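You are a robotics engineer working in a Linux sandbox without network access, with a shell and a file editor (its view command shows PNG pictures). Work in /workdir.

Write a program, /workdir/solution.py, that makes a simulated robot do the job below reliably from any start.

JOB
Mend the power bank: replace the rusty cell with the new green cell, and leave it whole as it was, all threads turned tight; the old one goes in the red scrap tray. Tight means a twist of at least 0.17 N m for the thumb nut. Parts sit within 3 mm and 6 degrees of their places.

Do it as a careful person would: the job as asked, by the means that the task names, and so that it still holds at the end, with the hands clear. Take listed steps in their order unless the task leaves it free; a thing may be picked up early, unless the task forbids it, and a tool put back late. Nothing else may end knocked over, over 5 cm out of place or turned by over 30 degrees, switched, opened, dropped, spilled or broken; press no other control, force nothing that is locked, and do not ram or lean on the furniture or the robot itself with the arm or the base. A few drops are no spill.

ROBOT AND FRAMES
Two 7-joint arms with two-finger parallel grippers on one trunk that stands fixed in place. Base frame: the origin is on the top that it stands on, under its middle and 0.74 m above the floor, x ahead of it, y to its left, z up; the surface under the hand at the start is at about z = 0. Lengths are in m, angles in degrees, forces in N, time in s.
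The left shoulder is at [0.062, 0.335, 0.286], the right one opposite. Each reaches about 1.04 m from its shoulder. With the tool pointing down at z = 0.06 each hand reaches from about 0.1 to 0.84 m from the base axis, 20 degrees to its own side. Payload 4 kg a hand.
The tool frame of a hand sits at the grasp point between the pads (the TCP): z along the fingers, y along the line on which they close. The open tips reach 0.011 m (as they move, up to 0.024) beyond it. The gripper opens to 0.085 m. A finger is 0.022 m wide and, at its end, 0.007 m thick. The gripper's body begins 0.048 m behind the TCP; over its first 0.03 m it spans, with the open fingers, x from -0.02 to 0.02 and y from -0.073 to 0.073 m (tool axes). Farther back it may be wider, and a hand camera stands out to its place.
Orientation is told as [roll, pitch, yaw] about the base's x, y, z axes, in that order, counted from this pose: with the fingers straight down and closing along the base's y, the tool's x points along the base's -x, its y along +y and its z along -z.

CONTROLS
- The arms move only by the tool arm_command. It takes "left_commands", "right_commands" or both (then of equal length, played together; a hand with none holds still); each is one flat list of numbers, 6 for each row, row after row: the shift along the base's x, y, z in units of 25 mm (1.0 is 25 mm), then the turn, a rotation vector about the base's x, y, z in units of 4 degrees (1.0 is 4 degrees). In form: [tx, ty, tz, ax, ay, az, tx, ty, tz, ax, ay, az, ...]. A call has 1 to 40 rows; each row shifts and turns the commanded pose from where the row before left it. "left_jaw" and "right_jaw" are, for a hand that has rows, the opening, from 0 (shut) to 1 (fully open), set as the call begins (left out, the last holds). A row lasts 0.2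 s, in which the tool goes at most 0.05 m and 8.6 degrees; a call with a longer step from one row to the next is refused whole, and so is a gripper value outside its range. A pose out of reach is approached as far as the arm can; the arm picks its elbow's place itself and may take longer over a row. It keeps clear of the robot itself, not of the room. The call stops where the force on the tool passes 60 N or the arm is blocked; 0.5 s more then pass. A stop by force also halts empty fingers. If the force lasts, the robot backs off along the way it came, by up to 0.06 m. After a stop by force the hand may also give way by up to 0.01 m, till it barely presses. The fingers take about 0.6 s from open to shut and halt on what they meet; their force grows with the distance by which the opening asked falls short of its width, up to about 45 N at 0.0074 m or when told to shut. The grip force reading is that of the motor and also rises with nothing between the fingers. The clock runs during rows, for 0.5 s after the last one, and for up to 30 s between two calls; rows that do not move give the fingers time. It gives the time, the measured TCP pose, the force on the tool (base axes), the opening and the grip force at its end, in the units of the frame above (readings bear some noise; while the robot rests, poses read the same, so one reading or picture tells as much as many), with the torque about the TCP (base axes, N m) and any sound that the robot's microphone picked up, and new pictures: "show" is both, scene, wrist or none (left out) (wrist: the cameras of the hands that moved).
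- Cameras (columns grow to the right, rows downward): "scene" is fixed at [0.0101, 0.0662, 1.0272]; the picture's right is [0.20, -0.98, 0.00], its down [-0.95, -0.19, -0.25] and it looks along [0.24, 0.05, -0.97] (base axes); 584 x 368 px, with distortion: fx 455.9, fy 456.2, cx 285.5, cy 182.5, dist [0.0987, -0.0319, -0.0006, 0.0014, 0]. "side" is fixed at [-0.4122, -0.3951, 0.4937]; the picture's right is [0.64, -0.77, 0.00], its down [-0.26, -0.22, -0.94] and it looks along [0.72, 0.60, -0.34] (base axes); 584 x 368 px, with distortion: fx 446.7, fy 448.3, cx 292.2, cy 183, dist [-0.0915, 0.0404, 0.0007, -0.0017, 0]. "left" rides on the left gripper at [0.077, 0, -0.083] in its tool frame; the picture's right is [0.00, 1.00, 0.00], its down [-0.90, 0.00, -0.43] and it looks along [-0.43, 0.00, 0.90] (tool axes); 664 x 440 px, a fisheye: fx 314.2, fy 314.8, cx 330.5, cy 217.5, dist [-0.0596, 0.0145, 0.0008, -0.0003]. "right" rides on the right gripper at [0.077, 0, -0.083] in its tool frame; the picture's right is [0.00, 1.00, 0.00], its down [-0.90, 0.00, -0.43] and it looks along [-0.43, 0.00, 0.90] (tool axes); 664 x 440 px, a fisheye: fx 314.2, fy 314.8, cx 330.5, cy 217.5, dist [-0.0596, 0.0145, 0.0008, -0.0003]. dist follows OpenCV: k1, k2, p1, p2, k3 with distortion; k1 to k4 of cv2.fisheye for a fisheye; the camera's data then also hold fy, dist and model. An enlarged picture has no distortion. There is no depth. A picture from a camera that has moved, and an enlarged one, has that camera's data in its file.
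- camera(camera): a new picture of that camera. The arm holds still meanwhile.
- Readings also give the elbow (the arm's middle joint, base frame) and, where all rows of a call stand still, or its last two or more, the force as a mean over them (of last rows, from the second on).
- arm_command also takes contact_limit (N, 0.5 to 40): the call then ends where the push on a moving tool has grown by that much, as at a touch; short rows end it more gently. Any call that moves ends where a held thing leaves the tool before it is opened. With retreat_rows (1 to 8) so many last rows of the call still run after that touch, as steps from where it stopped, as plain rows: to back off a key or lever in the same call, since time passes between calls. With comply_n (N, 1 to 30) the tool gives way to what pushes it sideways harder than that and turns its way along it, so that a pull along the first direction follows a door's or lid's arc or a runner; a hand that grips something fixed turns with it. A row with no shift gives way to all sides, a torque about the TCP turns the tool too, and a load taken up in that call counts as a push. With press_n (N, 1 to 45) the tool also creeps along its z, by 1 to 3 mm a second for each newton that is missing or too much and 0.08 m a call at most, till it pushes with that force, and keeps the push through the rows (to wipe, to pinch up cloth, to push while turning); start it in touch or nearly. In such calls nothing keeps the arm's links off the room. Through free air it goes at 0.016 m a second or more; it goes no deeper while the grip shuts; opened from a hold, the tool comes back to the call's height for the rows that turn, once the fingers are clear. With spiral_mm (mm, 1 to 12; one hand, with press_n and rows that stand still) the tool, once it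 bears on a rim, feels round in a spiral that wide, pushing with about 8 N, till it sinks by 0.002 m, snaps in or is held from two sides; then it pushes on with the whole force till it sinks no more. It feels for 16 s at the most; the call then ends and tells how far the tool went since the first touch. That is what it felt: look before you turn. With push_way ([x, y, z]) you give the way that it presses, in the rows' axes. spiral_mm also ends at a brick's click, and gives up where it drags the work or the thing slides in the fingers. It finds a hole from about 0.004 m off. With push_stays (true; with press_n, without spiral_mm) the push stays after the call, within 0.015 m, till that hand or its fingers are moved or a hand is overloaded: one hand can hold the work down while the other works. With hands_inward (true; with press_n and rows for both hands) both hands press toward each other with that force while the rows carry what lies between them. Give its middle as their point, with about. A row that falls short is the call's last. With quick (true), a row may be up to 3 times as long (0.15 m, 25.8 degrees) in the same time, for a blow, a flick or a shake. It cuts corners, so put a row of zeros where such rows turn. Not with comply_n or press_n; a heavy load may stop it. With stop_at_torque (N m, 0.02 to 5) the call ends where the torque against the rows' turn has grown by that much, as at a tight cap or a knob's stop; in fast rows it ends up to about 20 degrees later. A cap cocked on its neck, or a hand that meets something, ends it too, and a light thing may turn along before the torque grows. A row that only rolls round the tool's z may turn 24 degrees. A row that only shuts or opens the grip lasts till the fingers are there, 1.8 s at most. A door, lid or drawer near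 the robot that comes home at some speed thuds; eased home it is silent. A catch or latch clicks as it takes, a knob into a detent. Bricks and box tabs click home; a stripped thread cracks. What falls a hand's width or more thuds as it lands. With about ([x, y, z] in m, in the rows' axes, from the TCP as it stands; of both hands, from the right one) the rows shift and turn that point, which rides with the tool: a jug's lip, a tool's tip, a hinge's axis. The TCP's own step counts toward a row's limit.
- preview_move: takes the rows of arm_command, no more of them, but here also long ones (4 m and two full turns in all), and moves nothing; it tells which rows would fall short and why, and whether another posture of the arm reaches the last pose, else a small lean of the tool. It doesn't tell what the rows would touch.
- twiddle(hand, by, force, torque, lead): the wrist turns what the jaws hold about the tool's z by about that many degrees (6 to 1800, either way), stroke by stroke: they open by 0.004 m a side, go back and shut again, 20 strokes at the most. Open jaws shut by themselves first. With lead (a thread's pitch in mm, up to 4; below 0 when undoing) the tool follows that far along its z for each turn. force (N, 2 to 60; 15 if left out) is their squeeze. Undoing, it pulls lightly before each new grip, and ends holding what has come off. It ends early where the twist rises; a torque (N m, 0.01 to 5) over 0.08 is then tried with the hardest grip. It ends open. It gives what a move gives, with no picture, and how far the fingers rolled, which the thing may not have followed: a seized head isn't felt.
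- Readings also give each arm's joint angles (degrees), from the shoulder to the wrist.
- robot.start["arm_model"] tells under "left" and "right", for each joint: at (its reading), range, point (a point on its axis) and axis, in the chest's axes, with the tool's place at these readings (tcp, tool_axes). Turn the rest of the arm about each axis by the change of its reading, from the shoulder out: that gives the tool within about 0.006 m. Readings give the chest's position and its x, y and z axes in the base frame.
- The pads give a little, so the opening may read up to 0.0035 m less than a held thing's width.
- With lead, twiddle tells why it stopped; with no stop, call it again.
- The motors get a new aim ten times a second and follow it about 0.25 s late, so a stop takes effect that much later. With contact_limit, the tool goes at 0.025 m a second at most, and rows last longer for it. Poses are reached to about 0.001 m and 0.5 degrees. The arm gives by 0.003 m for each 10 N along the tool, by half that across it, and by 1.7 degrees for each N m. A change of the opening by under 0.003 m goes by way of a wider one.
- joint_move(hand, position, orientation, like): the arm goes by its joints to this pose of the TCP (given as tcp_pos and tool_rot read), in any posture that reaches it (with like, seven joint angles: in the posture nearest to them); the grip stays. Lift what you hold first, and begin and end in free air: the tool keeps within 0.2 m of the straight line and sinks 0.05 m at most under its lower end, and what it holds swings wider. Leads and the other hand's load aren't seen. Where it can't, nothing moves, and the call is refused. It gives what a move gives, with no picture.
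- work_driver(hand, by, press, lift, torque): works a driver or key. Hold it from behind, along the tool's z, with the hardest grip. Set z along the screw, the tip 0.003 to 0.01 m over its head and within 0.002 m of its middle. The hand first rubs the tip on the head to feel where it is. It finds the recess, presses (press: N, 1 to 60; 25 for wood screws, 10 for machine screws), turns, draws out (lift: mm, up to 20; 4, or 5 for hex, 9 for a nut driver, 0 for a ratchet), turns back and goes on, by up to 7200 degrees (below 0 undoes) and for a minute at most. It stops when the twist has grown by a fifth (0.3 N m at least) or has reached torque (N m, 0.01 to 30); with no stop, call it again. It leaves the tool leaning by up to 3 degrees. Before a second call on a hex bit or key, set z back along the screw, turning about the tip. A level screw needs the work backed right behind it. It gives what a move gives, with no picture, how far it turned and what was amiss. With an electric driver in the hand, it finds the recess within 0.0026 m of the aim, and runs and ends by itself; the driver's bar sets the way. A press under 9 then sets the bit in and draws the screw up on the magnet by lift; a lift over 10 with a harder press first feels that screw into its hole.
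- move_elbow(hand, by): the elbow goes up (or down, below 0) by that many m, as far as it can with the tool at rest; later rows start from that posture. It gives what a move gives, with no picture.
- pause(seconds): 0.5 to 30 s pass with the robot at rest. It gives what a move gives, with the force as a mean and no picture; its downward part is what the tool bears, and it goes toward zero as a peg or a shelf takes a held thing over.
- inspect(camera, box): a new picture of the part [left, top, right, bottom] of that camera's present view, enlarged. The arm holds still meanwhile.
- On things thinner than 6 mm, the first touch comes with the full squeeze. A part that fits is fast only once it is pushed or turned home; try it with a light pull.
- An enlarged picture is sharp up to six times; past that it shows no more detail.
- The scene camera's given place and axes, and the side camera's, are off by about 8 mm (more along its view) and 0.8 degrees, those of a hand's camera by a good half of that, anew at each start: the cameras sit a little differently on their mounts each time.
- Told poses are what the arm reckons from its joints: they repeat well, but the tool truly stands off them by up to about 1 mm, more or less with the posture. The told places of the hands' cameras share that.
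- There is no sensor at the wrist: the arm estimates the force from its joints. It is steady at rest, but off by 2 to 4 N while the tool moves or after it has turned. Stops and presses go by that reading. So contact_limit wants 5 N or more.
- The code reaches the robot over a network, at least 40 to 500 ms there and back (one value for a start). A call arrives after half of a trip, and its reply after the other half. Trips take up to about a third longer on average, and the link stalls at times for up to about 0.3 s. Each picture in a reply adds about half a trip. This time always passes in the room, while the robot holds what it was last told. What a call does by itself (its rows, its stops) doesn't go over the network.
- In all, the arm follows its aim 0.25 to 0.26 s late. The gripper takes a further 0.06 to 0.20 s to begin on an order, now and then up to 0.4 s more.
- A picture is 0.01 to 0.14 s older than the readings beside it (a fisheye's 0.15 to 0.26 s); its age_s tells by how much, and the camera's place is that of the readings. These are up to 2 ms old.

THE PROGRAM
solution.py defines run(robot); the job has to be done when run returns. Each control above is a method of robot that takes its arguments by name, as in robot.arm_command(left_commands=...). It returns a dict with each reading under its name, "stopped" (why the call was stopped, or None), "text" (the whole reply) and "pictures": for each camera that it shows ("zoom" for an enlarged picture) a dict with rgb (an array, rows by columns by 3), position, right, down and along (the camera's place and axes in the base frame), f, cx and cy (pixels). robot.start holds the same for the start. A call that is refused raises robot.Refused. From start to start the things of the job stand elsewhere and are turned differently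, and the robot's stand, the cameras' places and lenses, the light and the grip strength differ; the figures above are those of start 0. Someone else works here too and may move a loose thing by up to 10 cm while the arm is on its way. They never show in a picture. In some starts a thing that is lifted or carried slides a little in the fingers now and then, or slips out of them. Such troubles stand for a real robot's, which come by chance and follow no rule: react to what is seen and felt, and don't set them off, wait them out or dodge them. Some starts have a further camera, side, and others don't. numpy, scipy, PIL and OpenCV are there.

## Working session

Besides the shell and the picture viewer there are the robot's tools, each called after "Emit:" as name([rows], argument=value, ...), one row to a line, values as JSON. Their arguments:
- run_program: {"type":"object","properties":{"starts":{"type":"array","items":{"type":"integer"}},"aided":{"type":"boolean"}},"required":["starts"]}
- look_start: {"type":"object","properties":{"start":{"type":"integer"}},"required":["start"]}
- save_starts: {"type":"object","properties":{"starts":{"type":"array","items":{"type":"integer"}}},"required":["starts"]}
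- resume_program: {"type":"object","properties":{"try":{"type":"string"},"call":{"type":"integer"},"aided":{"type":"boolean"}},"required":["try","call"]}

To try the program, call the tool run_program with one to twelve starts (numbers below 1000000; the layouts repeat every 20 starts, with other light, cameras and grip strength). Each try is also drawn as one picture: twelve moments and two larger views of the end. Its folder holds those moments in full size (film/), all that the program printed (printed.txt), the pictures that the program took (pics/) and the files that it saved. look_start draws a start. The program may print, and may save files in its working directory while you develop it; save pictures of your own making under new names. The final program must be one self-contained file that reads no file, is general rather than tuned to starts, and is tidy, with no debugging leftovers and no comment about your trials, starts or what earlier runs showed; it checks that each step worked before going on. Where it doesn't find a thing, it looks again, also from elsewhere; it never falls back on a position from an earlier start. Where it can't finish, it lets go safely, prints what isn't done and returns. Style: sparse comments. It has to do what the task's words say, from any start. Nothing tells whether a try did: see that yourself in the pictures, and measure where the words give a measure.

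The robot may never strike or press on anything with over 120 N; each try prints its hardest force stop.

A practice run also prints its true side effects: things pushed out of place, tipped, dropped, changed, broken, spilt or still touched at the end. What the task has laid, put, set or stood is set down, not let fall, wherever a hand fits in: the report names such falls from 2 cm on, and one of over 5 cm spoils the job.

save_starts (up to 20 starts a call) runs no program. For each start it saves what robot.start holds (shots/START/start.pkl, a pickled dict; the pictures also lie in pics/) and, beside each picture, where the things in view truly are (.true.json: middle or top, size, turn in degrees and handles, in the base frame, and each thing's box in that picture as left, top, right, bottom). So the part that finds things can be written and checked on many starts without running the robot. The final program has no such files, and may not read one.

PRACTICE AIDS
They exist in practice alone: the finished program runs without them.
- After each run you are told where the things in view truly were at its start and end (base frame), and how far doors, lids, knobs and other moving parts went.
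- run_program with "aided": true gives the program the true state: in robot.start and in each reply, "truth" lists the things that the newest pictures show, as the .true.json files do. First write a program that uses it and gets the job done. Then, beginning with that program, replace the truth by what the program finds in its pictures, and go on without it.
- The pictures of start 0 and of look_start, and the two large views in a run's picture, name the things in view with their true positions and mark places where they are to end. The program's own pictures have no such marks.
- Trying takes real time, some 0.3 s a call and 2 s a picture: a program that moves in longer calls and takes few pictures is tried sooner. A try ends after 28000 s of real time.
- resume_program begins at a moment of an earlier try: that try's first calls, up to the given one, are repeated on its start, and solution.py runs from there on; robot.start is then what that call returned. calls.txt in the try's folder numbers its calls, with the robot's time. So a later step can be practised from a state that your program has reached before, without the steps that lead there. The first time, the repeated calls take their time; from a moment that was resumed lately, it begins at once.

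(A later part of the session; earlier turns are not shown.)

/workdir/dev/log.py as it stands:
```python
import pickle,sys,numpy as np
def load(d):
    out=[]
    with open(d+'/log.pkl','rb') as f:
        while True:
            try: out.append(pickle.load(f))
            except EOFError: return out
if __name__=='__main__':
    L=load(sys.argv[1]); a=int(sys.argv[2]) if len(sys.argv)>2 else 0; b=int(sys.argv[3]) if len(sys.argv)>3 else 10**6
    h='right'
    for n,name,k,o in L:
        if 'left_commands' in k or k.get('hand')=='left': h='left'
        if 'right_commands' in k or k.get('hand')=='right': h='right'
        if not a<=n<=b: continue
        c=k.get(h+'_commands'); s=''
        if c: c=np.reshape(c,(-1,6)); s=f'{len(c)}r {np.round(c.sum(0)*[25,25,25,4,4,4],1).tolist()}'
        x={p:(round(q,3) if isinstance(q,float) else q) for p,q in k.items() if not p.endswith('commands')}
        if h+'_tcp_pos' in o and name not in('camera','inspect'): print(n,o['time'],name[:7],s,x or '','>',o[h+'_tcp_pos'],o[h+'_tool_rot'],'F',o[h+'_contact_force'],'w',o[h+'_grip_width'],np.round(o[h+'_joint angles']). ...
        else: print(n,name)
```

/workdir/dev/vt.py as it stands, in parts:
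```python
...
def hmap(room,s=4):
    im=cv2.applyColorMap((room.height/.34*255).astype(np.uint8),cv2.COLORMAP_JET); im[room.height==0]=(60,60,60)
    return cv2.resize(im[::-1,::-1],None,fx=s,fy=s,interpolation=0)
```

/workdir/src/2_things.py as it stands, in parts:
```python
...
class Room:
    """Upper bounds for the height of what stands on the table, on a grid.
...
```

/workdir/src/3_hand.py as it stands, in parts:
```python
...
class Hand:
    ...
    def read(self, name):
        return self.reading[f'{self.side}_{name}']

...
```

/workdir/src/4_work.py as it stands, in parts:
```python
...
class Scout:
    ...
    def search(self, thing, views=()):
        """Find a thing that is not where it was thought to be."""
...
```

```bash
cd /workdir && python3 - <<'E'
import pickle,json,numpy as np
rows=[]
for s in range(20):
    T=json.load(open([f for f in __import__('glob').glob(f'shots/{s}/pics/*scene*.true.json')][0]))
    T=T if isinstance(T,list) else T.get('things',T)
    d={}
    for f in __import__('glob').glob(f'shots/{s}/pics/*.true.json'):
        T=json.load(open(f)); T=T if isinstance(T,list) else T.get('things',T)
        for t in T:
            if 'centre' in t: d[t['name']]=t
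    g=lambda k:[ (np.round(t['centre'][:2],2).tolist(),round(t.get('yaw',0))) for n,t in d.items() if k in n]
    print(s,'hood',g('hood')[:1],'cell',g('green cell')[:1],'tray',g('scrap')[:1])
print(d.keys())
E
```

```text
0 hood [([0.23, 0.06], -90)] cell [([0.16, 0.29], -106)] tray [([0.37, 0.12], -95)]
1 hood [([0.23, -0.09], -90)] cell [([0.38, 0.08], 70)] tray [([0.31, -0.2], 93)]
2 hood [([0.23, 0.01], -90)] cell [([0.34, 0.1], 116)] tray [([0.32, -0.24], -90)]
3 hood [([0.23, 0.06], -90)] cell [([0.35, 0.05], -60)] tray [([0.32, -0.19], -90)]
4 hood [([0.23, -0.09], -90)] cell [([0.39, -0.01], -79)] tray [([0.32, -0.34], -90)]
5 hood [([0.23, 0.06], -90)] cell [([0.25, 0.19], 111)] tray [([0.32, -0.19], -90)]
6 hood [([0.23, 0.06], -90)] cell [([0.37, 0.01], -139)] tray [([0.32, -0.19], -90)]
7 hood [([0.23, -0.04], -90)] cell [([0.28, -0.16], 62)] tray [([0.32, -0.29], -90)]
8 hood [([0.23, -0.04], -90)] cell [([0.39, 0.2], 143)] tray [([0.32, -0.29], -90)]
9 hood [([0.23, -0.09], -90)] cell [([0.3, 0.01], 159)] tray []
10 hood [([0.23, 0.06], -90)] cell [([0.11, 0.15], 3)] tray [([0.32, -0.19], -90)]
11 hood [([0.23, -0.04], -90)] cell [([0.2, 0.14], 24)] tray [([0.32, -0.29], -90)]
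12 hood [([0.2, 0.09], -135)] cell [([0.35, 0.15], -163)] tray [([0.09, -0.15], -135)]
13 hood [([0.23, 0.06], -90)] cell [([0.34, 0.13], 20)] tray [([0.32, -0.19], -90)]
14 hood [([0.18, -0.09], -90)] cell [([0.17, 0.2], -50)] tray [([0.27, -0.34], -90)]
15 hood [([0.23, -0.04], -90)] cell [([0.42, -0.13], 174)] tray [([0.32, -0.29], -90)]
16 hood [([0.23, 0.06], -90)] cell [([0.24, 0.28], -106)] tray [([0.32, -0.19], -90)]
17 hood [([0.23, -0.04], -90)] cell [([0.09, -0.03], 177)] tray [([0.27, -0.2], 13)]
18 hood [([0.23, -0.04], -90)] cell [([0.27, 0.32], -52)] tray [([0.32, -0.29], -90)]
19 hood [([0.23, 0.06], -90)] cell [([0.34, 0.16], 123)] tray [([0.32, -0.19], -90)]
dict_keys(['green cell', 'yellow hood', 'thumb nut', 'leaflet', 'red scrap tray', 'power bank', 'magnifying glass', 'ring binder'])
```

```bash
cd /workdir && python3 dev/log.py runs/021_start9 46 54 | cut -c1-230; python3 dev/log.py runs/021_start9 84 95 | cut -c1-230; echo; python3 dev/log.py runs/021_start14 244 254 | cut -c1-230; echo;  python3 dev/log.py runs/021_start0 231 236 | cut -c1-230; sed -n 1,24p runs/021_start14/out.txt | cut -c1-200
```

```text
46 88.0 arm_com 4r [-0.2, 0.6, 0.4, -0.0, 0.2, -0.1]  > [0.228, -0.0205, 0.148] [-0.2, 0.1, 132.1] F [3.3, 0.5, 0.2] w 0.0405 [69, 18, 10, 118, -4, 44, -104] 
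47 89.6 arm_com 4r [0.1, -0.6, -0.0, -0.0, 0.2, -0.1]  > [0.228, -0.0216, 0.1483] [0.2, -0.3, 132.1] F [2.6, -1.1, 0.2] w 0.0405 [69, 18, 10, 118, -5, 44, -104] 
48 91.3 arm_com 4r [0.1, 0.2, -0.2, -0.1, -0.2, -0.1]  > [0.2287, -0.0212, 0.1479] [-0.2, 0.1, 131.6] F [2.5, 0.9, -0.9] w 0.0405 [69, 18, 10, 118, -4, 44, -105] 
49 93.5 arm_com 7r [-0.6, -0.1, -22.9, -0.1, 0.2, 0.3] {'contact_limit': 9} > [0.2279, -0.021, 0.1242] [-0.1, 0.1, 132.1] F [-1.1, -1.8, 0.1] w 0.0405 [70, 21, 11, 120, -6, 39, -103] 
50 95.2 arm_com 2r [0.0, 0.0, 0.0, 0.0, 0.0, 0.0] {'right_jaw': 0.0} > [0.2278, -0.0209, 0.1245] [0.2, -0.3, 132.0] F [-1.8, -0.6, 0.4] w 0.0248 [70, 21, 11, 120, -7, 40, -102] 
51 99.0 arm_com 11r [0.0, 0.0, 0.0, 1.3, -0.3, 220.0]  > [0.2287, -0.0218, 0.1253] [0.1, 0.6, -7.9] F [-1.4, -4.4, 1.9] w 0.0248 [12, 53, -83, 118, 58, 68, 51] 
52 101.6 arm_com 2r [0.0, 0.0, 0.0, 0.0, 0.0, 0.0] {'right_jaw': 0.388} > [0.2289, -0.0218, 0.1253] [0.1, 0.6, -7.4] F [-2.3, -0.7, 1.4] w 0.0328 [12, 53, -83, 118, 58, 68, 52] 
53 105.0 arm_com 11r [0.0, 0.0, 0.0, -2.2, 0.7, -220.0]  > [0.2284, -0.0203, 0.1248] [0.0, -0.5, 131.7] F [-1.2, -1.2, 1.8] w 0.0328 [110, 37, 72, 121, -45, 55, -61] 
54 106.5 arm_com 3r [-0.6, -0.6, 0.2, -0.3, 0.0, 0.3]  > [0.2275, -0.0215, 0.1248] [0.4, -0.1, 132.4] F [-0.6, 0.0, 1.1] w 0.0328 [110, 37, 72, 121, -44, 56, -61] 
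84 175.9 arm_com 3r [-0.2, -0.0, 1.4, -0.9, -0.4, -0.3]  > [0.228, -0.021, 0.1287] [0.3, -0.1, 131.9] F [0.2, -0.3, 0.9] w 0.0332 [110, 37, 73, 120, -44, 56, -61] 
85 177.7 arm_com 2r [0.0, 0.0, 0.0, 0.0, 0.0, 0.0] {'right_jaw': 0.0} > [0.228, -0.0211, 0.1287] [0.3, -0.1, 131.9] F [-0.1, 0.1, 1.3] w 0.0244 [110, 37, 73, 120, -44, 56, -61] 
86 181.0 arm_com 11r [0.0, 0.0, 0.0, 1.1, 0.5, 220.0]  > [0.2293, -0.0214, 0.129] [0.1, 0.0, -7.8] F [-2.8, -4.7, -0.1] w 0.0244 [12, 52, -83, 118, 57, 68, 52] 
87 183.3 arm_com 2r [0.0, 0.0, 0.0, 0.0, 0.0, 0.0] {'right_jaw': 0.388} > [0.2301, -0.0215, 0.129] [0.2, 0.3, -7.6] F [-1.7, -0.5, 0.1] w 0.0336 [12, 52, -83, 118, 57, 68, 52] 
88 185.5 arm_com 6r [0.0, 0.0, 0.0, -0.5, 0.5, -110.0]  > [0.2284, -0.0204, 0.1285] [-0.9, -0.1, -118.0] F [-0.1, 0.8, 0.6] w 0.0336 [58, 21, -4, 119, 1, 40, 0] 
89 212.5 twiddle  {'hand': 'right', 'by': -900, 'lead': -0.8, 'force': 25} > [0.2285, -0.0217, 0.134] [0.2, -0.4, 111.9] F [-2.1, 0.0, 0.9] w 0.0244 [11, 53, -85, 117, 57, 70, 171] it has come off its thread and is still held
90 213.8 arm_com 2r [0.0, 0.0, 0.0, 0.0, 0.0, 0.0] {'right_jaw': 0.0} > [0.2286, -0.0217, 0.134] [0.2, -0.4, 111.9] F [-2.3, -0.4, 0.9] w 0.0244 [11, 53, -85, 117, 57, 69, 171] 
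91 216.1 arm_com 6r [0.0, 0.0, 16.1, 0.0, 0.0, 0.0] {'contact_limit': 20} > [0.2286, -0.022, 0.1499] [0.2, -0.4, 111.9] F [1.1, -0.4, -1.1] w 0.0244 [10, 54, -90, 116, 57, 74, 170] 
92 218.7 arm_com 11r [111.4, -128.0, -14.9, -0.3, -0.4, 8.1]  > [0.3263, -0.1277, 0.1372] [-0.1, 0.0, 118.7] F [0.5, -1.7, -1.7] w 0.0244 [-2, 89, -123, 120, 72, 118, 175] 
93 219.7 arm_com 4r [13.7, -22.3, -2.2, -0.0, 0.1, 1.3]  > [0.327, -0.1297, 0.1372] [-0.1, -0.1, 118.7] F [0.1, -2.2, -2.5] w 0.0244 [-2, 89, -123, 120, 71, 118, 176] 
94 221.1 arm_com 5r [13.0, -20.3, -32.2, -0.1, 0.0, 1.3]  > [0.3266, -0.1336, 0.1313] [-0.5, 0.2, 118.7] F [-0.2, -1.1, -2.0] w 0.0244 [-2, 90, -122, 122, 72, 117, 175] 
95 222.1 arm_com 4r [13.4, -16.4, -26.3, -0.1, 0.5, 1.3]  > [0.3277, -0.135, 0.1281] [-0.5, 0.2, 118.7] F [1.8, -0.3, -1.5] w 0.0244 [-3, 90, -122, 122, 72, 117, 176] 

244 564.0 arm_com 15r [-0.6, -0.2, -48.9, 0.2, -0.1, 0.2] {'contact_limit': 6} > [0.2541, -0.3089, 0.0712] [0.3, 1.3, 89.6] F [-0.9, 0.2, 0.6] w 0.0184 [67, 62, -16, 49, 14, 69, 11] stopped in row 13 (left hand): the force on the 
245 565.6 arm_com 2r [0.0, 0.0, 0.0, 0.0, 0.0, 0.0] {'left_jaw': 0.424} > [0.2541, -0.3089, 0.0711] [0.3, 1.3, 89.6] F [-1.7, 0.4, -0.4] w 0.0355 [67, 62, -16, 49, 14, 69, 11] 
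246 567.6 arm_com 6r [0.2, 0.8, 36.6, 0.0, 0.0, 0.0]  > [0.254, -0.3081, 0.1078] [0.2, 0.9, 89.6] F [0.2, 0.5, -0.7] w 0.0355 [68, 60, -16, 46, 14, 74, 11] 
247 569.4 arm_com 4r [0.9, 55.2, 18.8, -0.2, 0.0, 0.2]  > [0.255, -0.2529, 0.1264] [0.2, 0.9, 89.6] F [-0.9, -0.4, -0.1] w 0.0355 [64, 51, -16, 63, 13, 67, 11] 
248 camera
249 571.6 arm_com 4r [-0.3, -55.0, 1.2, -0.2, 0.0, 0.2]  > [0.2549, -0.3073, 0.1277] [0.2, 0.9, 90.1] F [-0.2, -0.2, -0.4] w 0.0355 [68, 59, -16, 45, 13, 76, 11] 
250 camera
251 574.4 arm_com 9r [0.0, 0.0, 262.3, 0.0, 0.0, 0.0]  > [0.2544, -0.3079, 0.2997] [0.1, 1.4, 90.1] F [-0.4, -1.1, 0.2] w 0.0355 [72, 63, -14, 2, 13, 113, 17] 
252 575.4 arm_com 5r [0.5, 0.6, 90.3, 0.5, 0.1, -0.0]  > [0.2546, -0.3061, 0.3024] [0.1, 1.3, 90.1] F [-0.4, 0.0, 0.3] w 0.0355 [72, 63, -14, 1, 13, 114, 17] 
253 577.0 arm_com 2r [0.0, 0.0, 0.0, 0.0, 0.0, 0.0] {'left_jaw': 0.606} > [0.2547, -0.3066, 0.3019] [0.1, 1.3, 90.1] F [-1.0, 0.2, 0.3] w 0.0516 [72, 64, -14, 1, 13, 114, 17] 
254 578.4 arm_com 5r [0.0, 0.0, 88.1, 0.0, 0.0, 0.0]  > [0.2543, -0.3065, 0.3041] [0.1, 1.5, 90.1] F [-0.4, -0.4, -0.2] w 0.052 [72, 63, -14, 1, 13, 114, 17] 

231 camera
232 501.4 arm_com 2r [0.0, 0.0, 0.0, 0.0, 0.0, 0.0] {'right_jaw': 0.424} > [0.2274, 0.0608, 0.162] [0.0, -0.2, -89.8] F [0.4, 2.8, -0.2] w 0.0356 [42, 30, -36, 102, 22, 55, 3] 
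233 504.0 arm_com 8r [0.0, 0.0, 233.0, 0.0, 0.0, 0.0]  > [0.2281, 0.0608, 0.3956] [0.1, -0.1, -89.8] F [1.1, 0.4, -0.5] w 0.0361 [39, 20, -42, 71, 13, 94, 12] 
234 507.6 arm_com 18r [-116.8, 261.4, -0.6, 0.1, -0.0, -120.1]  > [0.1493, 0.2666, 0.3937] [-0.4, -0.2, 176.1] F [-0.2, 0.9, -2.1] w 0.0356 [81, 51, -2, 10, 2, 118, -86] 
235 508.5 arm_com 6r [-38.0, 55.6, 1.3, -0.4, -0.1, -26.0]  > [0.1469, 0.2686, 0.3935] [-0.9, -0.3, 174.6] F [0.1, 0.2, -1.8] w 0.0356 [81, 50, -2, 12, 1, 117, -87] 
236 510.0 arm_com 2r [0.0, 0.0, 0.0, 0.0, 0.0, 0.0] {'right_jaw': 0.607} > [0.147, 0.2687, 0.3933] [-0.9, -0.3, 174.6] F [-0.3, 0.0, -1.7] w 0.0517 [81, 50, -2, 12, 1, 117, -87] 
[0 0s] == 0 find the parts
[30 56s]    calib right [-3.25  4.6   8.68 -0.15  0.11  0.42] [0.86 0.87 0.89 0.88 0.9  0.84 0.89] err [0.5 1.2 0.2] yaw -0.2 Ttilt 0
[30 56s]    search tray [ 269.2 -339.2   11.7] 90 tilt 0 err [ 1.2  0.8 -0.3] yaw -0.4 Ttilt 0
[30 56s]    search new cell [174.9 202.   32.6] 0 tilt 0 err [ 2.9  2.  -0.4] yaw 0.0 Ttilt 0
[30 56s] == 1 take off the first nut
[35 68s]    locate first thumb nut True [178.4 -21.  105.3] 89.8 tilt 0.0 [0.95 1.  ] err [0.4 1.  0.3] yaw 0.0 Ttilt 0
[39 75s]      align 4 [ 0.4 -0.1 -0.3 -0.4  0.2  0.1]
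[40 77s]      touch False [-0.6  0.2  0.4] z 125.2 F [-0.6, -0.3, 0.6]
[80 192s] twiddle: it has come off its thread and is still held 
[82 195s]      touch False [ 0.1 -0.1  0. ] z 150.2 F [-0.6, 0.9, 1.2]
[86 206s]    hold first thumb nut [-1.  -0.2 18.5] d [-1.  -0.2 -1.   0.   0.1  0. ] [0.95] w 0.0248 err [0.5 0.8 1.2] yaw 0.0 Ttilt 1
[88 212s]      touch True [0.8 0.3 9.9] z 26.9 F [2.7, 0.0, 1.7]
[88 212s]    let go first thumb nut [ 280.  -110.     6.5] 0 gap 1.9
[90 215s] == 2 take off the second nut
[118 270s]    calib left [ 2.95 -4.88  0.24 -0.4   0.39 -0.01] [0.91 0.94 0.95 0.95 0.95 0.94 0.94 0.95] err [ 0.3 -0.9  0.2] yaw -0.1 Ttilt 0
[123 282s]    locate second thumb nut True [ 178.2 -159.   105.5] 89.8 tilt 0.0 [1. 1.] err [ 0.2 -1.   0.5] yaw 0.0 Ttilt 0
[127 289s]      align 4 [ 0.4 -0.1 -0.3 -0.  -0.2  0.3]
[128 291s]      touch False [0.  0.5 0.4] z 125.4 F [-0.2, -1.0, 1.0]
[168 424s] twiddle: it has come off its thread and is still held 
[170 428s]      touch False [-0.8  0.2  0.4] z 150.4 F [-0.1, 0.0, 0.3]
[174 434s]    hold second thumb nut [-0.3  0.1 19.1] d [-0.3  0.1 -0.4  0.  -0.2  0. ] [0.99] w 0.0244 err [ 0.5 -0.3  1.6] yaw 0.0 Ttilt 1
[176 440s]      touch True [-0.3  0.1  9.4] z 27.0 F [-0.9, 0.2, 0.9]
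[176 440s]    let go second thumb nut [280.  -30.    6.5] -30 gap 1.4
[178 444s] == 3 lift off the hood
```

```bash
cd /workdir && python3 - <<'E'
import sys,numpy as np,glob
sys.path.insert(0,'dev'); from log import load
for d in sorted(glob.glob('runs/021_*')):
    L=load(d); out=[]
    for n,name,k,o in L:
        if name=='twiddle':
            h=k['hand']; out.append((int(k['by']),round(o[h+'_joint angles'][6]),round(o[h+'_joint angles'][2]),round(prev[h+'_joint angles'][6]),round(prev[h+'_joint angles'][2])))
        if 'right_tcp_pos' in o: prev=o
    print(d,out)
L=load('runs/021_start9')
print([o['text'][:600] for n,name,k,o in L if name=='twiddle'])
m=L[0][3]['arm_model']; print(m)
E
```

```text
runs/021_start0 [(-900, 162, -63, -6, -9), (-900, 172, -83, -6, -11)]
runs/021_start10 [(-900, 162, -63, -6, -9), (-900, 172, -83, -2, -4), (720, -11, -18, -11, -18), (720, -18, -9, -4, -5)]
runs/021_start12 [(-900, 165, -60, -3, -7), (-900, 169, -75, -2, -3), (720, -9, -16, -9, -14), (720, -15, -15, -7, -11)]
runs/021_start14 [(-900, 170, -86, -3, -7), (-900, -169, 34, -17, -28)]
runs/021_start15 [(-900, 169, -74, -10, -15), (-900, 172, -102, -5, -11), (720, -58, 1, -9, -11), (720, -62, 28, 5, 12)]
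runs/021_start17 [(-900, 170, -74, -9, -14), (-900, 173, -101, -9, -16), (720, -56, 0, -7, -12), (720, -50, 24, -1, -3)]
runs/021_start18 [(-900, 170, -73, 0, -1), (-900, 173, -102, -2, -9), (720, -14, -13, -5, -9), (720, -52, 22, -15, -35)]
runs/021_start2 [(-900, 165, -68, -7, -10), (-900, 172, -93, -2, -4), (720, -19, -15, -11, -16), (720, -63, 15, 0, 2)]
runs/021_start3 [(-900, 170, -64, -6, -10), (-900, 171, -85, -5, -12), (720, -10, -19, -11, -18), (720, -58, 5, -4, -4)]
runs/021_start4 []
runs/021_start5 [(-900, 170, -65, -5, -10), (-900, 172, -84, -3, -5)]
runs/021_start9 [(-900, 171, -85, 0, -4)]
['time: 212.5\nleft_tcp_pos: [0.0272, 0.5413, 0.4403]\nleft_tool_rot: [-0.2, -0.2, -80.3]\nleft_contact_force: [0.3, 1.8, -0.5]\nleft_moment: [-0.57, -0.05, 0.04]\nleft_grip_width: 0.0853\nleft_finger_force: 0.0\nleft_joint angles: [-14.7, -28.3, 42.4, 94.2, 19.5, 106.8, -40.4]\nleft_elbow: [-0.1309, 0.287, 0.658]\nright_tcp_pos: [0.2285, -0.0217, 0.134]\nright_tool_rot: [0.2, -0.4, 111.9]\nright_contact_force: [-2.1, 0.0, 0.9]\nright_moment: [0.14, -0.61, 0.1]\nright_grip_width: 0.0244\nright_finger_force: 31.4\nright_joint angles: [11.3, 52.6, -84.7, 117.3, 57.2, 69.5, 171.1]\nright_elbow: [0.386, -0.2761, 0.']
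{'left': {'at': [35.92, 27.7, -4.03, 57.72, 1.77, 94.65, 140.65], 'range': [[-175.0, 175.0], [-126.0, 126.0], [-175.0, 175.0], [2.0, 145.0], [-175.0, 175.0], [-117.0, 117.0], [-175.0, 175.0]], 'point': [[0.06, 0.33, -0.1283], [0.0632, 0.3344, 0.0], [0.1461, 0.2821, 0.1863], [0.2213, 0.2199, 0.3728], [0.3779, 0.0833, 0.3898], [0.4595, 0.0162, 0.3984], [0.4591, 0.0159, 0.2309]], 'axis': [[0.0, 0.0, -1.0], [0.5866, 0.8099, 0.0], [0.3765, -0.2727, 0.8854], [0.6355, 0.7714, -0.0327], [0.771, -0.6317, 0.0807], [0.6339, 0.7734, -0.0019], [-0.0015, -0.0012, -1.0]], 'slides': [False, False, False, False, False, False, False], 'tcp': [0.4589, 0.0157, 0.0889], 'tool_axes': [[-1.0, -0.0002, 0.0015], [-0.0002, 1.0, -0.0012], [-0.0015, -0.0012, -1.0]]}, 'right': {'at': [3.7, 20.96, 44.36, 74.77, -14.51, 89.83, -141.26], 'range': [[-175.0, 175.0], [-126.0, 126.0], [-175.0, 175.0], [2.0, 145.0], [-175.0, 175.0], [-117.0, 117.0], [-175.0, 175.0]], 'point': [[0.06, -0.33, -0.1283], [0.0603, -0.3354, 0.0], [0.1359, -0.3369, 0.1965], [0.2148, -0.3272, 0.3914], [0.3813, -0.4528, 0.3894], [0.4641, -0.5189, 0.3893], [0.4644, -0.5189, 0.2218]], 'axis': [[0.0, 0.0, 1.0], [-0.0645, 0.9979, 0.0], [-0.357, -0.0231, -0.9338], [0.6054, 0.7556, -0.2501], [-0.7802, 0.6256, 0.0015], [0.6256, 0.7802, 0.0003], [-0.0013, 0.0006, 1.0]], 'slides': [False, False, False, False, False, False, False], 'tcp': [0.4646, -0.5189, 0.0798], 'tool_axes': [[-1.0, -0.0003, -0.0013], [-0.0003, 1.0, -0.0006], [0.0013, -0.0006, -1.0]]}}
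```

```bash
cd /workdir && cat > /tmp/t.py <<'E'
exec(open('dev/vt.py').read())
L=load('runs/021_start5')
for n,name,k,o in L:
    if n in (331,333,334,335,336,337,347,351,365) and 'right_moment' in o:
        F=np.array(o['right_contact_force']);M=np.array(o['right_moment'])
        R=Rotation.from_euler('xyz',o['right_tool_rot'],degrees=True).as_matrix()@np.diag([-1,1,-1.])
        r=np.cross(F,M)/(F@F)
        print(n,o['right_tcp_pos'],F,M,'r base',np.round(r,3),'r tool',np.round(R.T@r,3),'dir tool',np.round(R.T@F/norm(F),2))
st=pickle.load(open('runs/021_start5/state_10.pkl','rb'))
room=Room(); room.height=st['height']
cv2.imwrite('/tmp/a.png',hmap(room,6))
E
python3 /tmp/t.py; python3 - <<'E'
import cv2
a=cv2.imread('/workdir/runs/021_start4/pics/000_side.png'); b=cv2.imread('/workdir/runs/021_start4/pics/000_scene.png')
x=cv2.resize(a[0:130,180:440],None,fx=4,fy=4,interpolation=cv2.INTER_CUBIC)
cv2.imwrite('/tmp/b.png',x)
E
```

```text
331 [0.3325, 0.0641, 0.0821] [ 3.6 -0.4 -0.4] [ 0.17  0.43 -0.47] r base [0.027 0.122 0.122] r tool [-0.021  0.085 -0.151] dir tool [-0.34  0.8   0.5 ]
333 [0.3518, 0.0316, 0.0448] [3.  4.1 5.4] [ 0.36  0.94 -0.68] r base [-0.143  0.072  0.024] r tool [ 0.08  -0.087 -0.111] dir tool [-0.31  0.63 -0.72]
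334 [0.3517, 0.0311, 0.0444] [1.7 4.7 8.1] [ 0.72  1.27 -0.68] r base [-0.149  0.077 -0.014] r tool [ 0.112 -0.09  -0.088] dir tool [-0.35  0.4  -0.85]
335 [0.3519, 0.0313, 0.0446] [0.6 7.2 9.8] [ 0.73  1.48 -0.91] r base [-0.142  0.052 -0.029] r tool [ 0.104 -0.097 -0.059] dir tool [-0.21  0.34 -0.92]
336 [0.352, 0.0311, 0.045] [ 1.7  7.  12.2] [ 1.15  1.82 -1.03] r base [-0.147  0.079 -0.025] r tool [ 0.119 -0.088 -0.081] dir tool [-0.34  0.35 -0.87]
337 [0.352, 0.0312, 0.0446] [ 2.4  8.6 15.7] [ 1.42  2.23 -1.13] r base [-0.137  0.077 -0.021] r tool [ 0.112 -0.08  -0.079] dir tool [-0.36  0.35 -0.87]
347 [0.3508, 0.0322, 0.0443] [-3.   2.1  2.4] [ 0.08  0.07 -0.02] r base [-0.011  0.007 -0.02 ] r tool [ 0.022 -0.006  0.006] dir tool [ 0.16 -0.36 -0.92]
351 [0.3519, 0.0314, 0.0441] [-4.5 11.8 14.4] [ 0.82  1.18 -0.8 ] r base [-0.072  0.022 -0.041] r tool [ 0.068 -0.051 -0.009] dir tool [-0.06  0.1  -0.99]
365 [0.3512, 0.0317, 0.0448] [-1.8 10.1 12.2] [ 0.75  1.22 -1.08] r base [-0.102  0.028 -0.038] r tool [ 0.081 -0.074 -0.025] dir tool [-0.1   0.22 -0.97]
```

View /tmp/b.png

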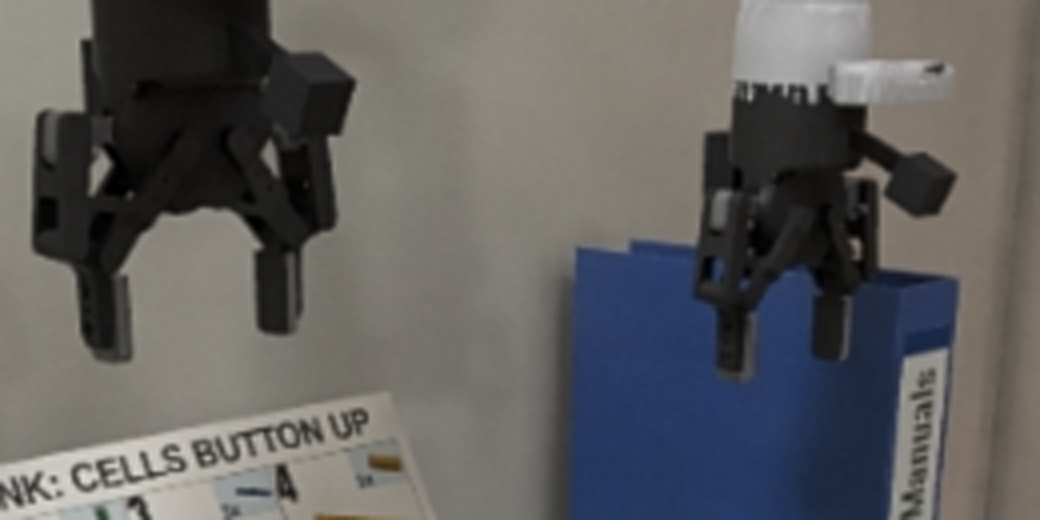

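```bash
cd /workdir && for r in 021_start3 021_start5 021_start2 019_start3; do echo "#### $r"; grep -n -B3 -A9 "^Trying" runs/$r/out.txt | grep -v "align\|== " | cut -c1-170 | head -48; done
```

```text
#### 021_start3
#### 021_start5
9-[80 193s] twiddle: it has come off its thread and is still held 
10-[82 196s]      touch False [ 0.3 -0.1  0.1] z 150.1 F [0.3, 1.1, -0.7]
11-[84 204s] arm_command: stopped in row 34 (right hand): the held thing left the tool; the commanded pose is now the measured one thud
12:Trying to take off the first nut: the load slipped out of the fingers
13-[84 204s] !! TROUBLE; recover
14-[96 228s]    contrast 4.61
15-[96 228s]    axis [ 0. -0. -1.]
16-[96 228s]    search first thumb nut [367.3   4.2   6.9] 0 tilt 180 err [ 0.3  0.2 -0.1] yaw 0.0 Ttilt 180
19-[103 236s]    locate second thumb nut True [228.7  -8.6 104.6] 90.1 tilt 0.0 [0.93 0.9 ] err [ 0.7  0.4 -0.4] yaw 0.0 Ttilt 0
21-[108 244s]      touch False [-0.2 -0.3 -0.1] z 124.0 F [0.1, 0.5, -0.3]
--
107-[332 628s]    locate first thumb nut True [367.2   3.7   6.6] -59.7 tilt 180.0 [0.59 1.  ] err [ 0.2 -0.3 -0.4] yaw 0.0 Ttilt 180
109-[338 637s]      touch True [-6.8 15.4 15.2] z 41.9 F [-2.7, 0.8, 1.0]
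110:Trying to tighten the first nut: the fingers met something over the first thumb nut
111-[338 637s] !! TROUBLE; recover
113-[340 641s]    grip first thumb nut right turn 120 lean 45
114-[346 649s]    locate first thumb nut True [367.3   4.    6.8] -59.7 tilt 180.0 [0.61 0.98] err [ 0.3 -0.  -0.2] yaw 0.0 Ttilt 180
116-[352 658s]      touch True [-6.9 15.3 15. ] z 41.9 F [0.8, -0.2, -2.5]
117:Trying to tighten the first nut: the fingers met something over the first thumb nut
118-[352 658s] !! TROUBLE; recover
120-[354 662s]    grip first thumb nut right turn 120 lean 45
121-[360 670s]    locate first thumb nut True [366.6   4.5   7.2] -59.7 tilt 180.0 [0.52 1.  ] err [-0.4  0.5  0.2] yaw 0.0 Ttilt 180
123-[366 679s]      touch True [-7.1 15.2 14.2] z 41.4 F [0.4, 2.1, -1.9]
124:Trying to tighten the first nut: the fingers met something over the first thumb nut
125-[366 679s] !! TROUBLE; recover
127-[368 682s]    grip first thumb nut right turn 120 lean 45
128-[374 691s]    locate first thumb nut True [366.7   5.1   7.1] -59.7 tilt 180.0 [0.57 1.  ] err [-0.3  1.1  0.1] yaw 0.0 Ttilt 180
130-[379 698s]      touch True [-7.2 15.  14.9] z 42.1 F [-1.5, -1.3, 0.4]
131:Trying to tighten the first nut: the fingers met something over the first thumb nut
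132-[379 698s] !! TROUBLE; recover
134-[381 702s]    grip first thumb nut right turn 120 lean 45
135-[387 711s]    locate first thumb nut True [366.5   4.8   7.2] -59.7 tilt 180.0 [0.74 1.  ] err [-0.5  0.8  0.2] yaw 0.0 Ttilt 180
137-[392 718s]      touch True [-7.3 15.5 15.3] z 42.6 F [2.9, 0.1, -0.3]
138:Trying to tighten the first nut: the fingers met something over the first thumb nut
139-Not done: tighten the first nut, tighten the second nut
140-[392 718s] !! TROUBLE; recover
141-[395 724s] end; real 1153
#### 021_start2
97-[316 721s]    locate first thumb nut True [340.5   9.3   7. ] 44.7 tilt 0.0 [0.87 0.73] err [0.5 0.3 0. ] yaw 0.0 Ttilt 0
99-[319 728s]      touch False [-0.4  0.1 -0. ] z 26.5 F [0.9, -0.8, -0.3]
100:Trying to tighten the first nut: the fingers missed the first thumb nut
101-[320 730s] !! TROUBLE; recover
103-[322 735s]    grip first thumb nut right turn 45 lean 0
104-[331 747s]    contrast 0.04
105-[331 747s]    axis [0. 0. 1.]
106-[331 747s]    search first thumb nut [285.8 -26.8   6.7] 0 tilt 0 err [ 0.8  0.2 -0.3] yaw 0.0 Ttilt 0
107-[331 747s]    locate first thumb nut False [285.8 -26.8   6.7] 0.0 tilt 0.0 [0.7] err [ 0.8  0.2 -0.3] yaw 0.0 Ttilt 0
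108-[331 747s]    grip first thumb nut right turn -0 lean 15
109-[337 757s]    locate first thumb nut True [286.3 -26.8   7. ] -0.3 tilt 0.0 [0.77 0.78] err [ 1.3  0.2 -0. ] yaw 0.0 Ttilt 0
#### 019_start3
66-[422 1002s]    hold second thumb nut [-7.9 -0.3 39. ] d [-12.1  -0.3  15.1  -0.   -0.4  -0. ] [0.36] w 0.0248 err [ 1.3 18.1 -2.3] yaw 0.0 Ttilt 0
67-[427 1016s]    hold second thumb nut [-1.6 -0.5 30.5] d [ 6.3 -0.1 -8.5 -0.   1.1  0. ] [0.69] w 0.0248 err [ 0.   0.8 -7.9] yaw 0.0 Ttilt 91
68-[429 1022s]      touch False [-0.5 -0.3  0.5] z 27.9 F [2.0, -1.0, 1.0]
69:Trying to exp: the second thumb nut did not come to rest
70-Not done: exp
71-[429 1022s] !! TROUBLE; recover
72-[430 1025s]      touch False [ 0.4  0.1 -0.6] z 64.8 F [-1.0, 0.9, -1.4]
73-[432 1025s]    hold second thumb nut [ 0.5 -0.6 27.3] d [ 2.1 -0.1 -3.2 -0.   1.1 -0. ] [0.84] w 0.0248 err [-0.1  0.  -3.5] yaw 0.0 Ttilt 89
74-[437 1032s]    hold second thumb nut [ 0.8 -0.6 27.7] d [ 0.3 -0.   0.4 -0.  -0.1 -0. ] [0.75] w 0.0248 err [-0.7 -0.2 -4.9] yaw 0.0 Ttilt 88
75-[439 1037s]      touch True [0.6 0.2 3.5] z 27.6 F [1.1, -1.4, 4.7]
76-[439 1037s]    let go second thumb nut [ 200.  -110.    12.4] 120 gap -4.5
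77-[442 1043s] end; real 453
```

```bash
cd /workdir && cat > /tmp/t.py <<'E'
import sys,numpy as np,glob,os
sys.path.insert(0,'dev'); from log import load
for d in sorted(glob.glob('runs/*')):
    if not os.path.exists(d+'/log.pkl'): continue
    L=load(d); grip=None; prev=None
    for n,name,k,o in L:
        st=o.get('stopped') or ''
        for h in 'left','right':
            if k.get(h+'_jaw')==0: grip=(o['time'],o[h+'_tcp_pos'])
        if 'left the tool' in st:
            h='left' if 'left hand' in st else 'right'
            print(d,n,o['time'],'since grip',grip and round(o['time']-grip[0],1),'gripped at',grip and grip[1],'from',prev[h+'_tcp_pos'],'at',o[h+'_tcp_pos'],'w',prev[h+'_grip_width'],o.get('heard'))
        if 'right_tcp_pos' in o: prev=o
E
python3 /tmp/t.py; grep -h "hold " runs/021*/out.txt | awk '{print}' | python3 -c "
import sys,re,numpy as np
for l in sys.stdin:
    m=re.search(r' d \[([^\]]*)\]',l); d=np.array(m.group(1).split(),float)
    if abs(d).max()>2.2: print(l.strip()[:170])"; cat runs/021_start5/printed.txt | tail; python3 dev/log.py runs/021_start5 81 85 | cut -c1-200
```

```text
runs/015_start3 188 413.1 since grip 8.0 gripped at [0.2271, 0.0589, 0.1086] from [0.4001, 0.1905, 0.1352] at [0.4006, 0.1914, 0.1359] w 0.0 None
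runs/016_start3 144 346.5 since grip 9.5 gripped at [0.2293, -0.0083, 0.1344] from [0.2296, -0.0083, 0.1493] at [0.316, 0.1424, 0.1458] w 0.0245 thud
runs/016_start3 303 577.5 since grip 78.4 gripped at [0.354, 0.054, 0.0667] from [0.3408, 0.041, 0.1131] at [0.3405, 0.0413, 0.0924] w 0.018 None
runs/021_start5 84 204.3 since grip 10.7 gripped at [0.2283, 0.127, 0.1348] from [0.2281, 0.1269, 0.175] at [0.3117, -0.017, 0.1749] w 0.0248 thud
[151 366s]    hold second thumb nut [-0.4 -0.7 15.1] d [-0.4 -0.7 -4.4  0.  -2.2  0. ] [0.99] w 0.0244 err [-1.2  1.3  1.1] yaw 0.0 Ttilt 2
[410 842s]    hold second thumb nut [-1.6  0.6 17.5] d [-1.2  0.6 -2.4  0.  -0.   0. ] [0.9] w 0.0244 err [ 1.1 -0.1  1.6] yaw 0.0 Ttilt 1
[144 346s]    hold second thumb nut [ 0.5  0.6 17.1] d [ 0.5  0.6 -2.4  0.   0.3  0. ] [0.99] w 0.0249 err [-0.3 -0.1  1.7] yaw 0.0 Ttilt 0
[274 555s]    hold contact board [-0.5  0.9 23.7] d [ 0.1  0.8 -2.3 -0.1  1.6 -0.2] [0.92] w 0.0161 err [ 0.3 -0.5 -2.6] yaw 0.5 Ttilt 0
[282 559s]    hold contact board [-0.5  0.6 25.7] d [ 0.3  0.3 -0.3  0.  -2.6 -0.8] [0.89] w 0.016 err [ 0.8  0.1 -2.4] yaw 0.1 Ttilt 0
Trying to take off the first nut: the load slipped out of the fingers
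Trying to tighten the first nut: the fingers met something over the first thumb nut
Trying to tighten the first nut: the fingers met something over the first thumb nut
Trying to tighten the first nut: the fingers met something over the first thumb nut
Trying to tighten the first nut: the fingers met something over the first thumb nut
Trying to tighten the first nut: the fingers met something over the first thumb nut
Not done: tighten the first nut, tighten the second nut
81 193.6 arm_com 2r [0.0, 0.0, 0.0, 0.0, 0.0, 0.0] {'right_jaw': 0.0} > [0.2283, 0.127, 0.1348] [0.0, -0.1, 100.2] F [2.4, 12.8, -7.8] w 0.0248 [35, 52, -65, 92, 50, 69, 170] 
82 195.7 arm_com 6r [0.0, 0.0, 15.2, 0.0, 0.0, 0.0] {'contact_limit': 20} > [0.2286, 0.1269, 0.1501] [0.0, -0.1, 100.2] F [0.3, 1.1, -0.7] w 0.0248 [34, 51, -66, 90, 48, 71, 171] 
83 197.0 arm_com 3r [0.0, 0.0, 24.9, 0.0, 0.0, 0.0]  > [0.2281, 0.1269, 0.175] [0.0, -0.1, 100.2] F [0.3, 1.2, -1.2] w 0.0248 [34, 49, -67, 88, 46, 74, 172] 
84 204.3 arm_com 40r [91.9, -176.9, -0.0, 0.0, 0.0, -310.2]  > [0.3117, -0.017, 0.1749] [0.1, -0.2, -155.1] F [-1.7, -11.1, 8.4] w 0.0 [46, 22, -7, 106, 3, 52, -29] stopped in row 34 (right hand): the
85 205.7 arm_com 2r [0.0, 0.0, 0.0, 0.0, 0.0, 0.0] {'right_jaw': 0.424} > [0.3117, -0.0169, 0.1748] [0.1, -0.2, -154.6] F [-2.5, -11.7, 7.6] w 0.0359 [46, 22, -7, 106, 3, 52, -29] 
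```

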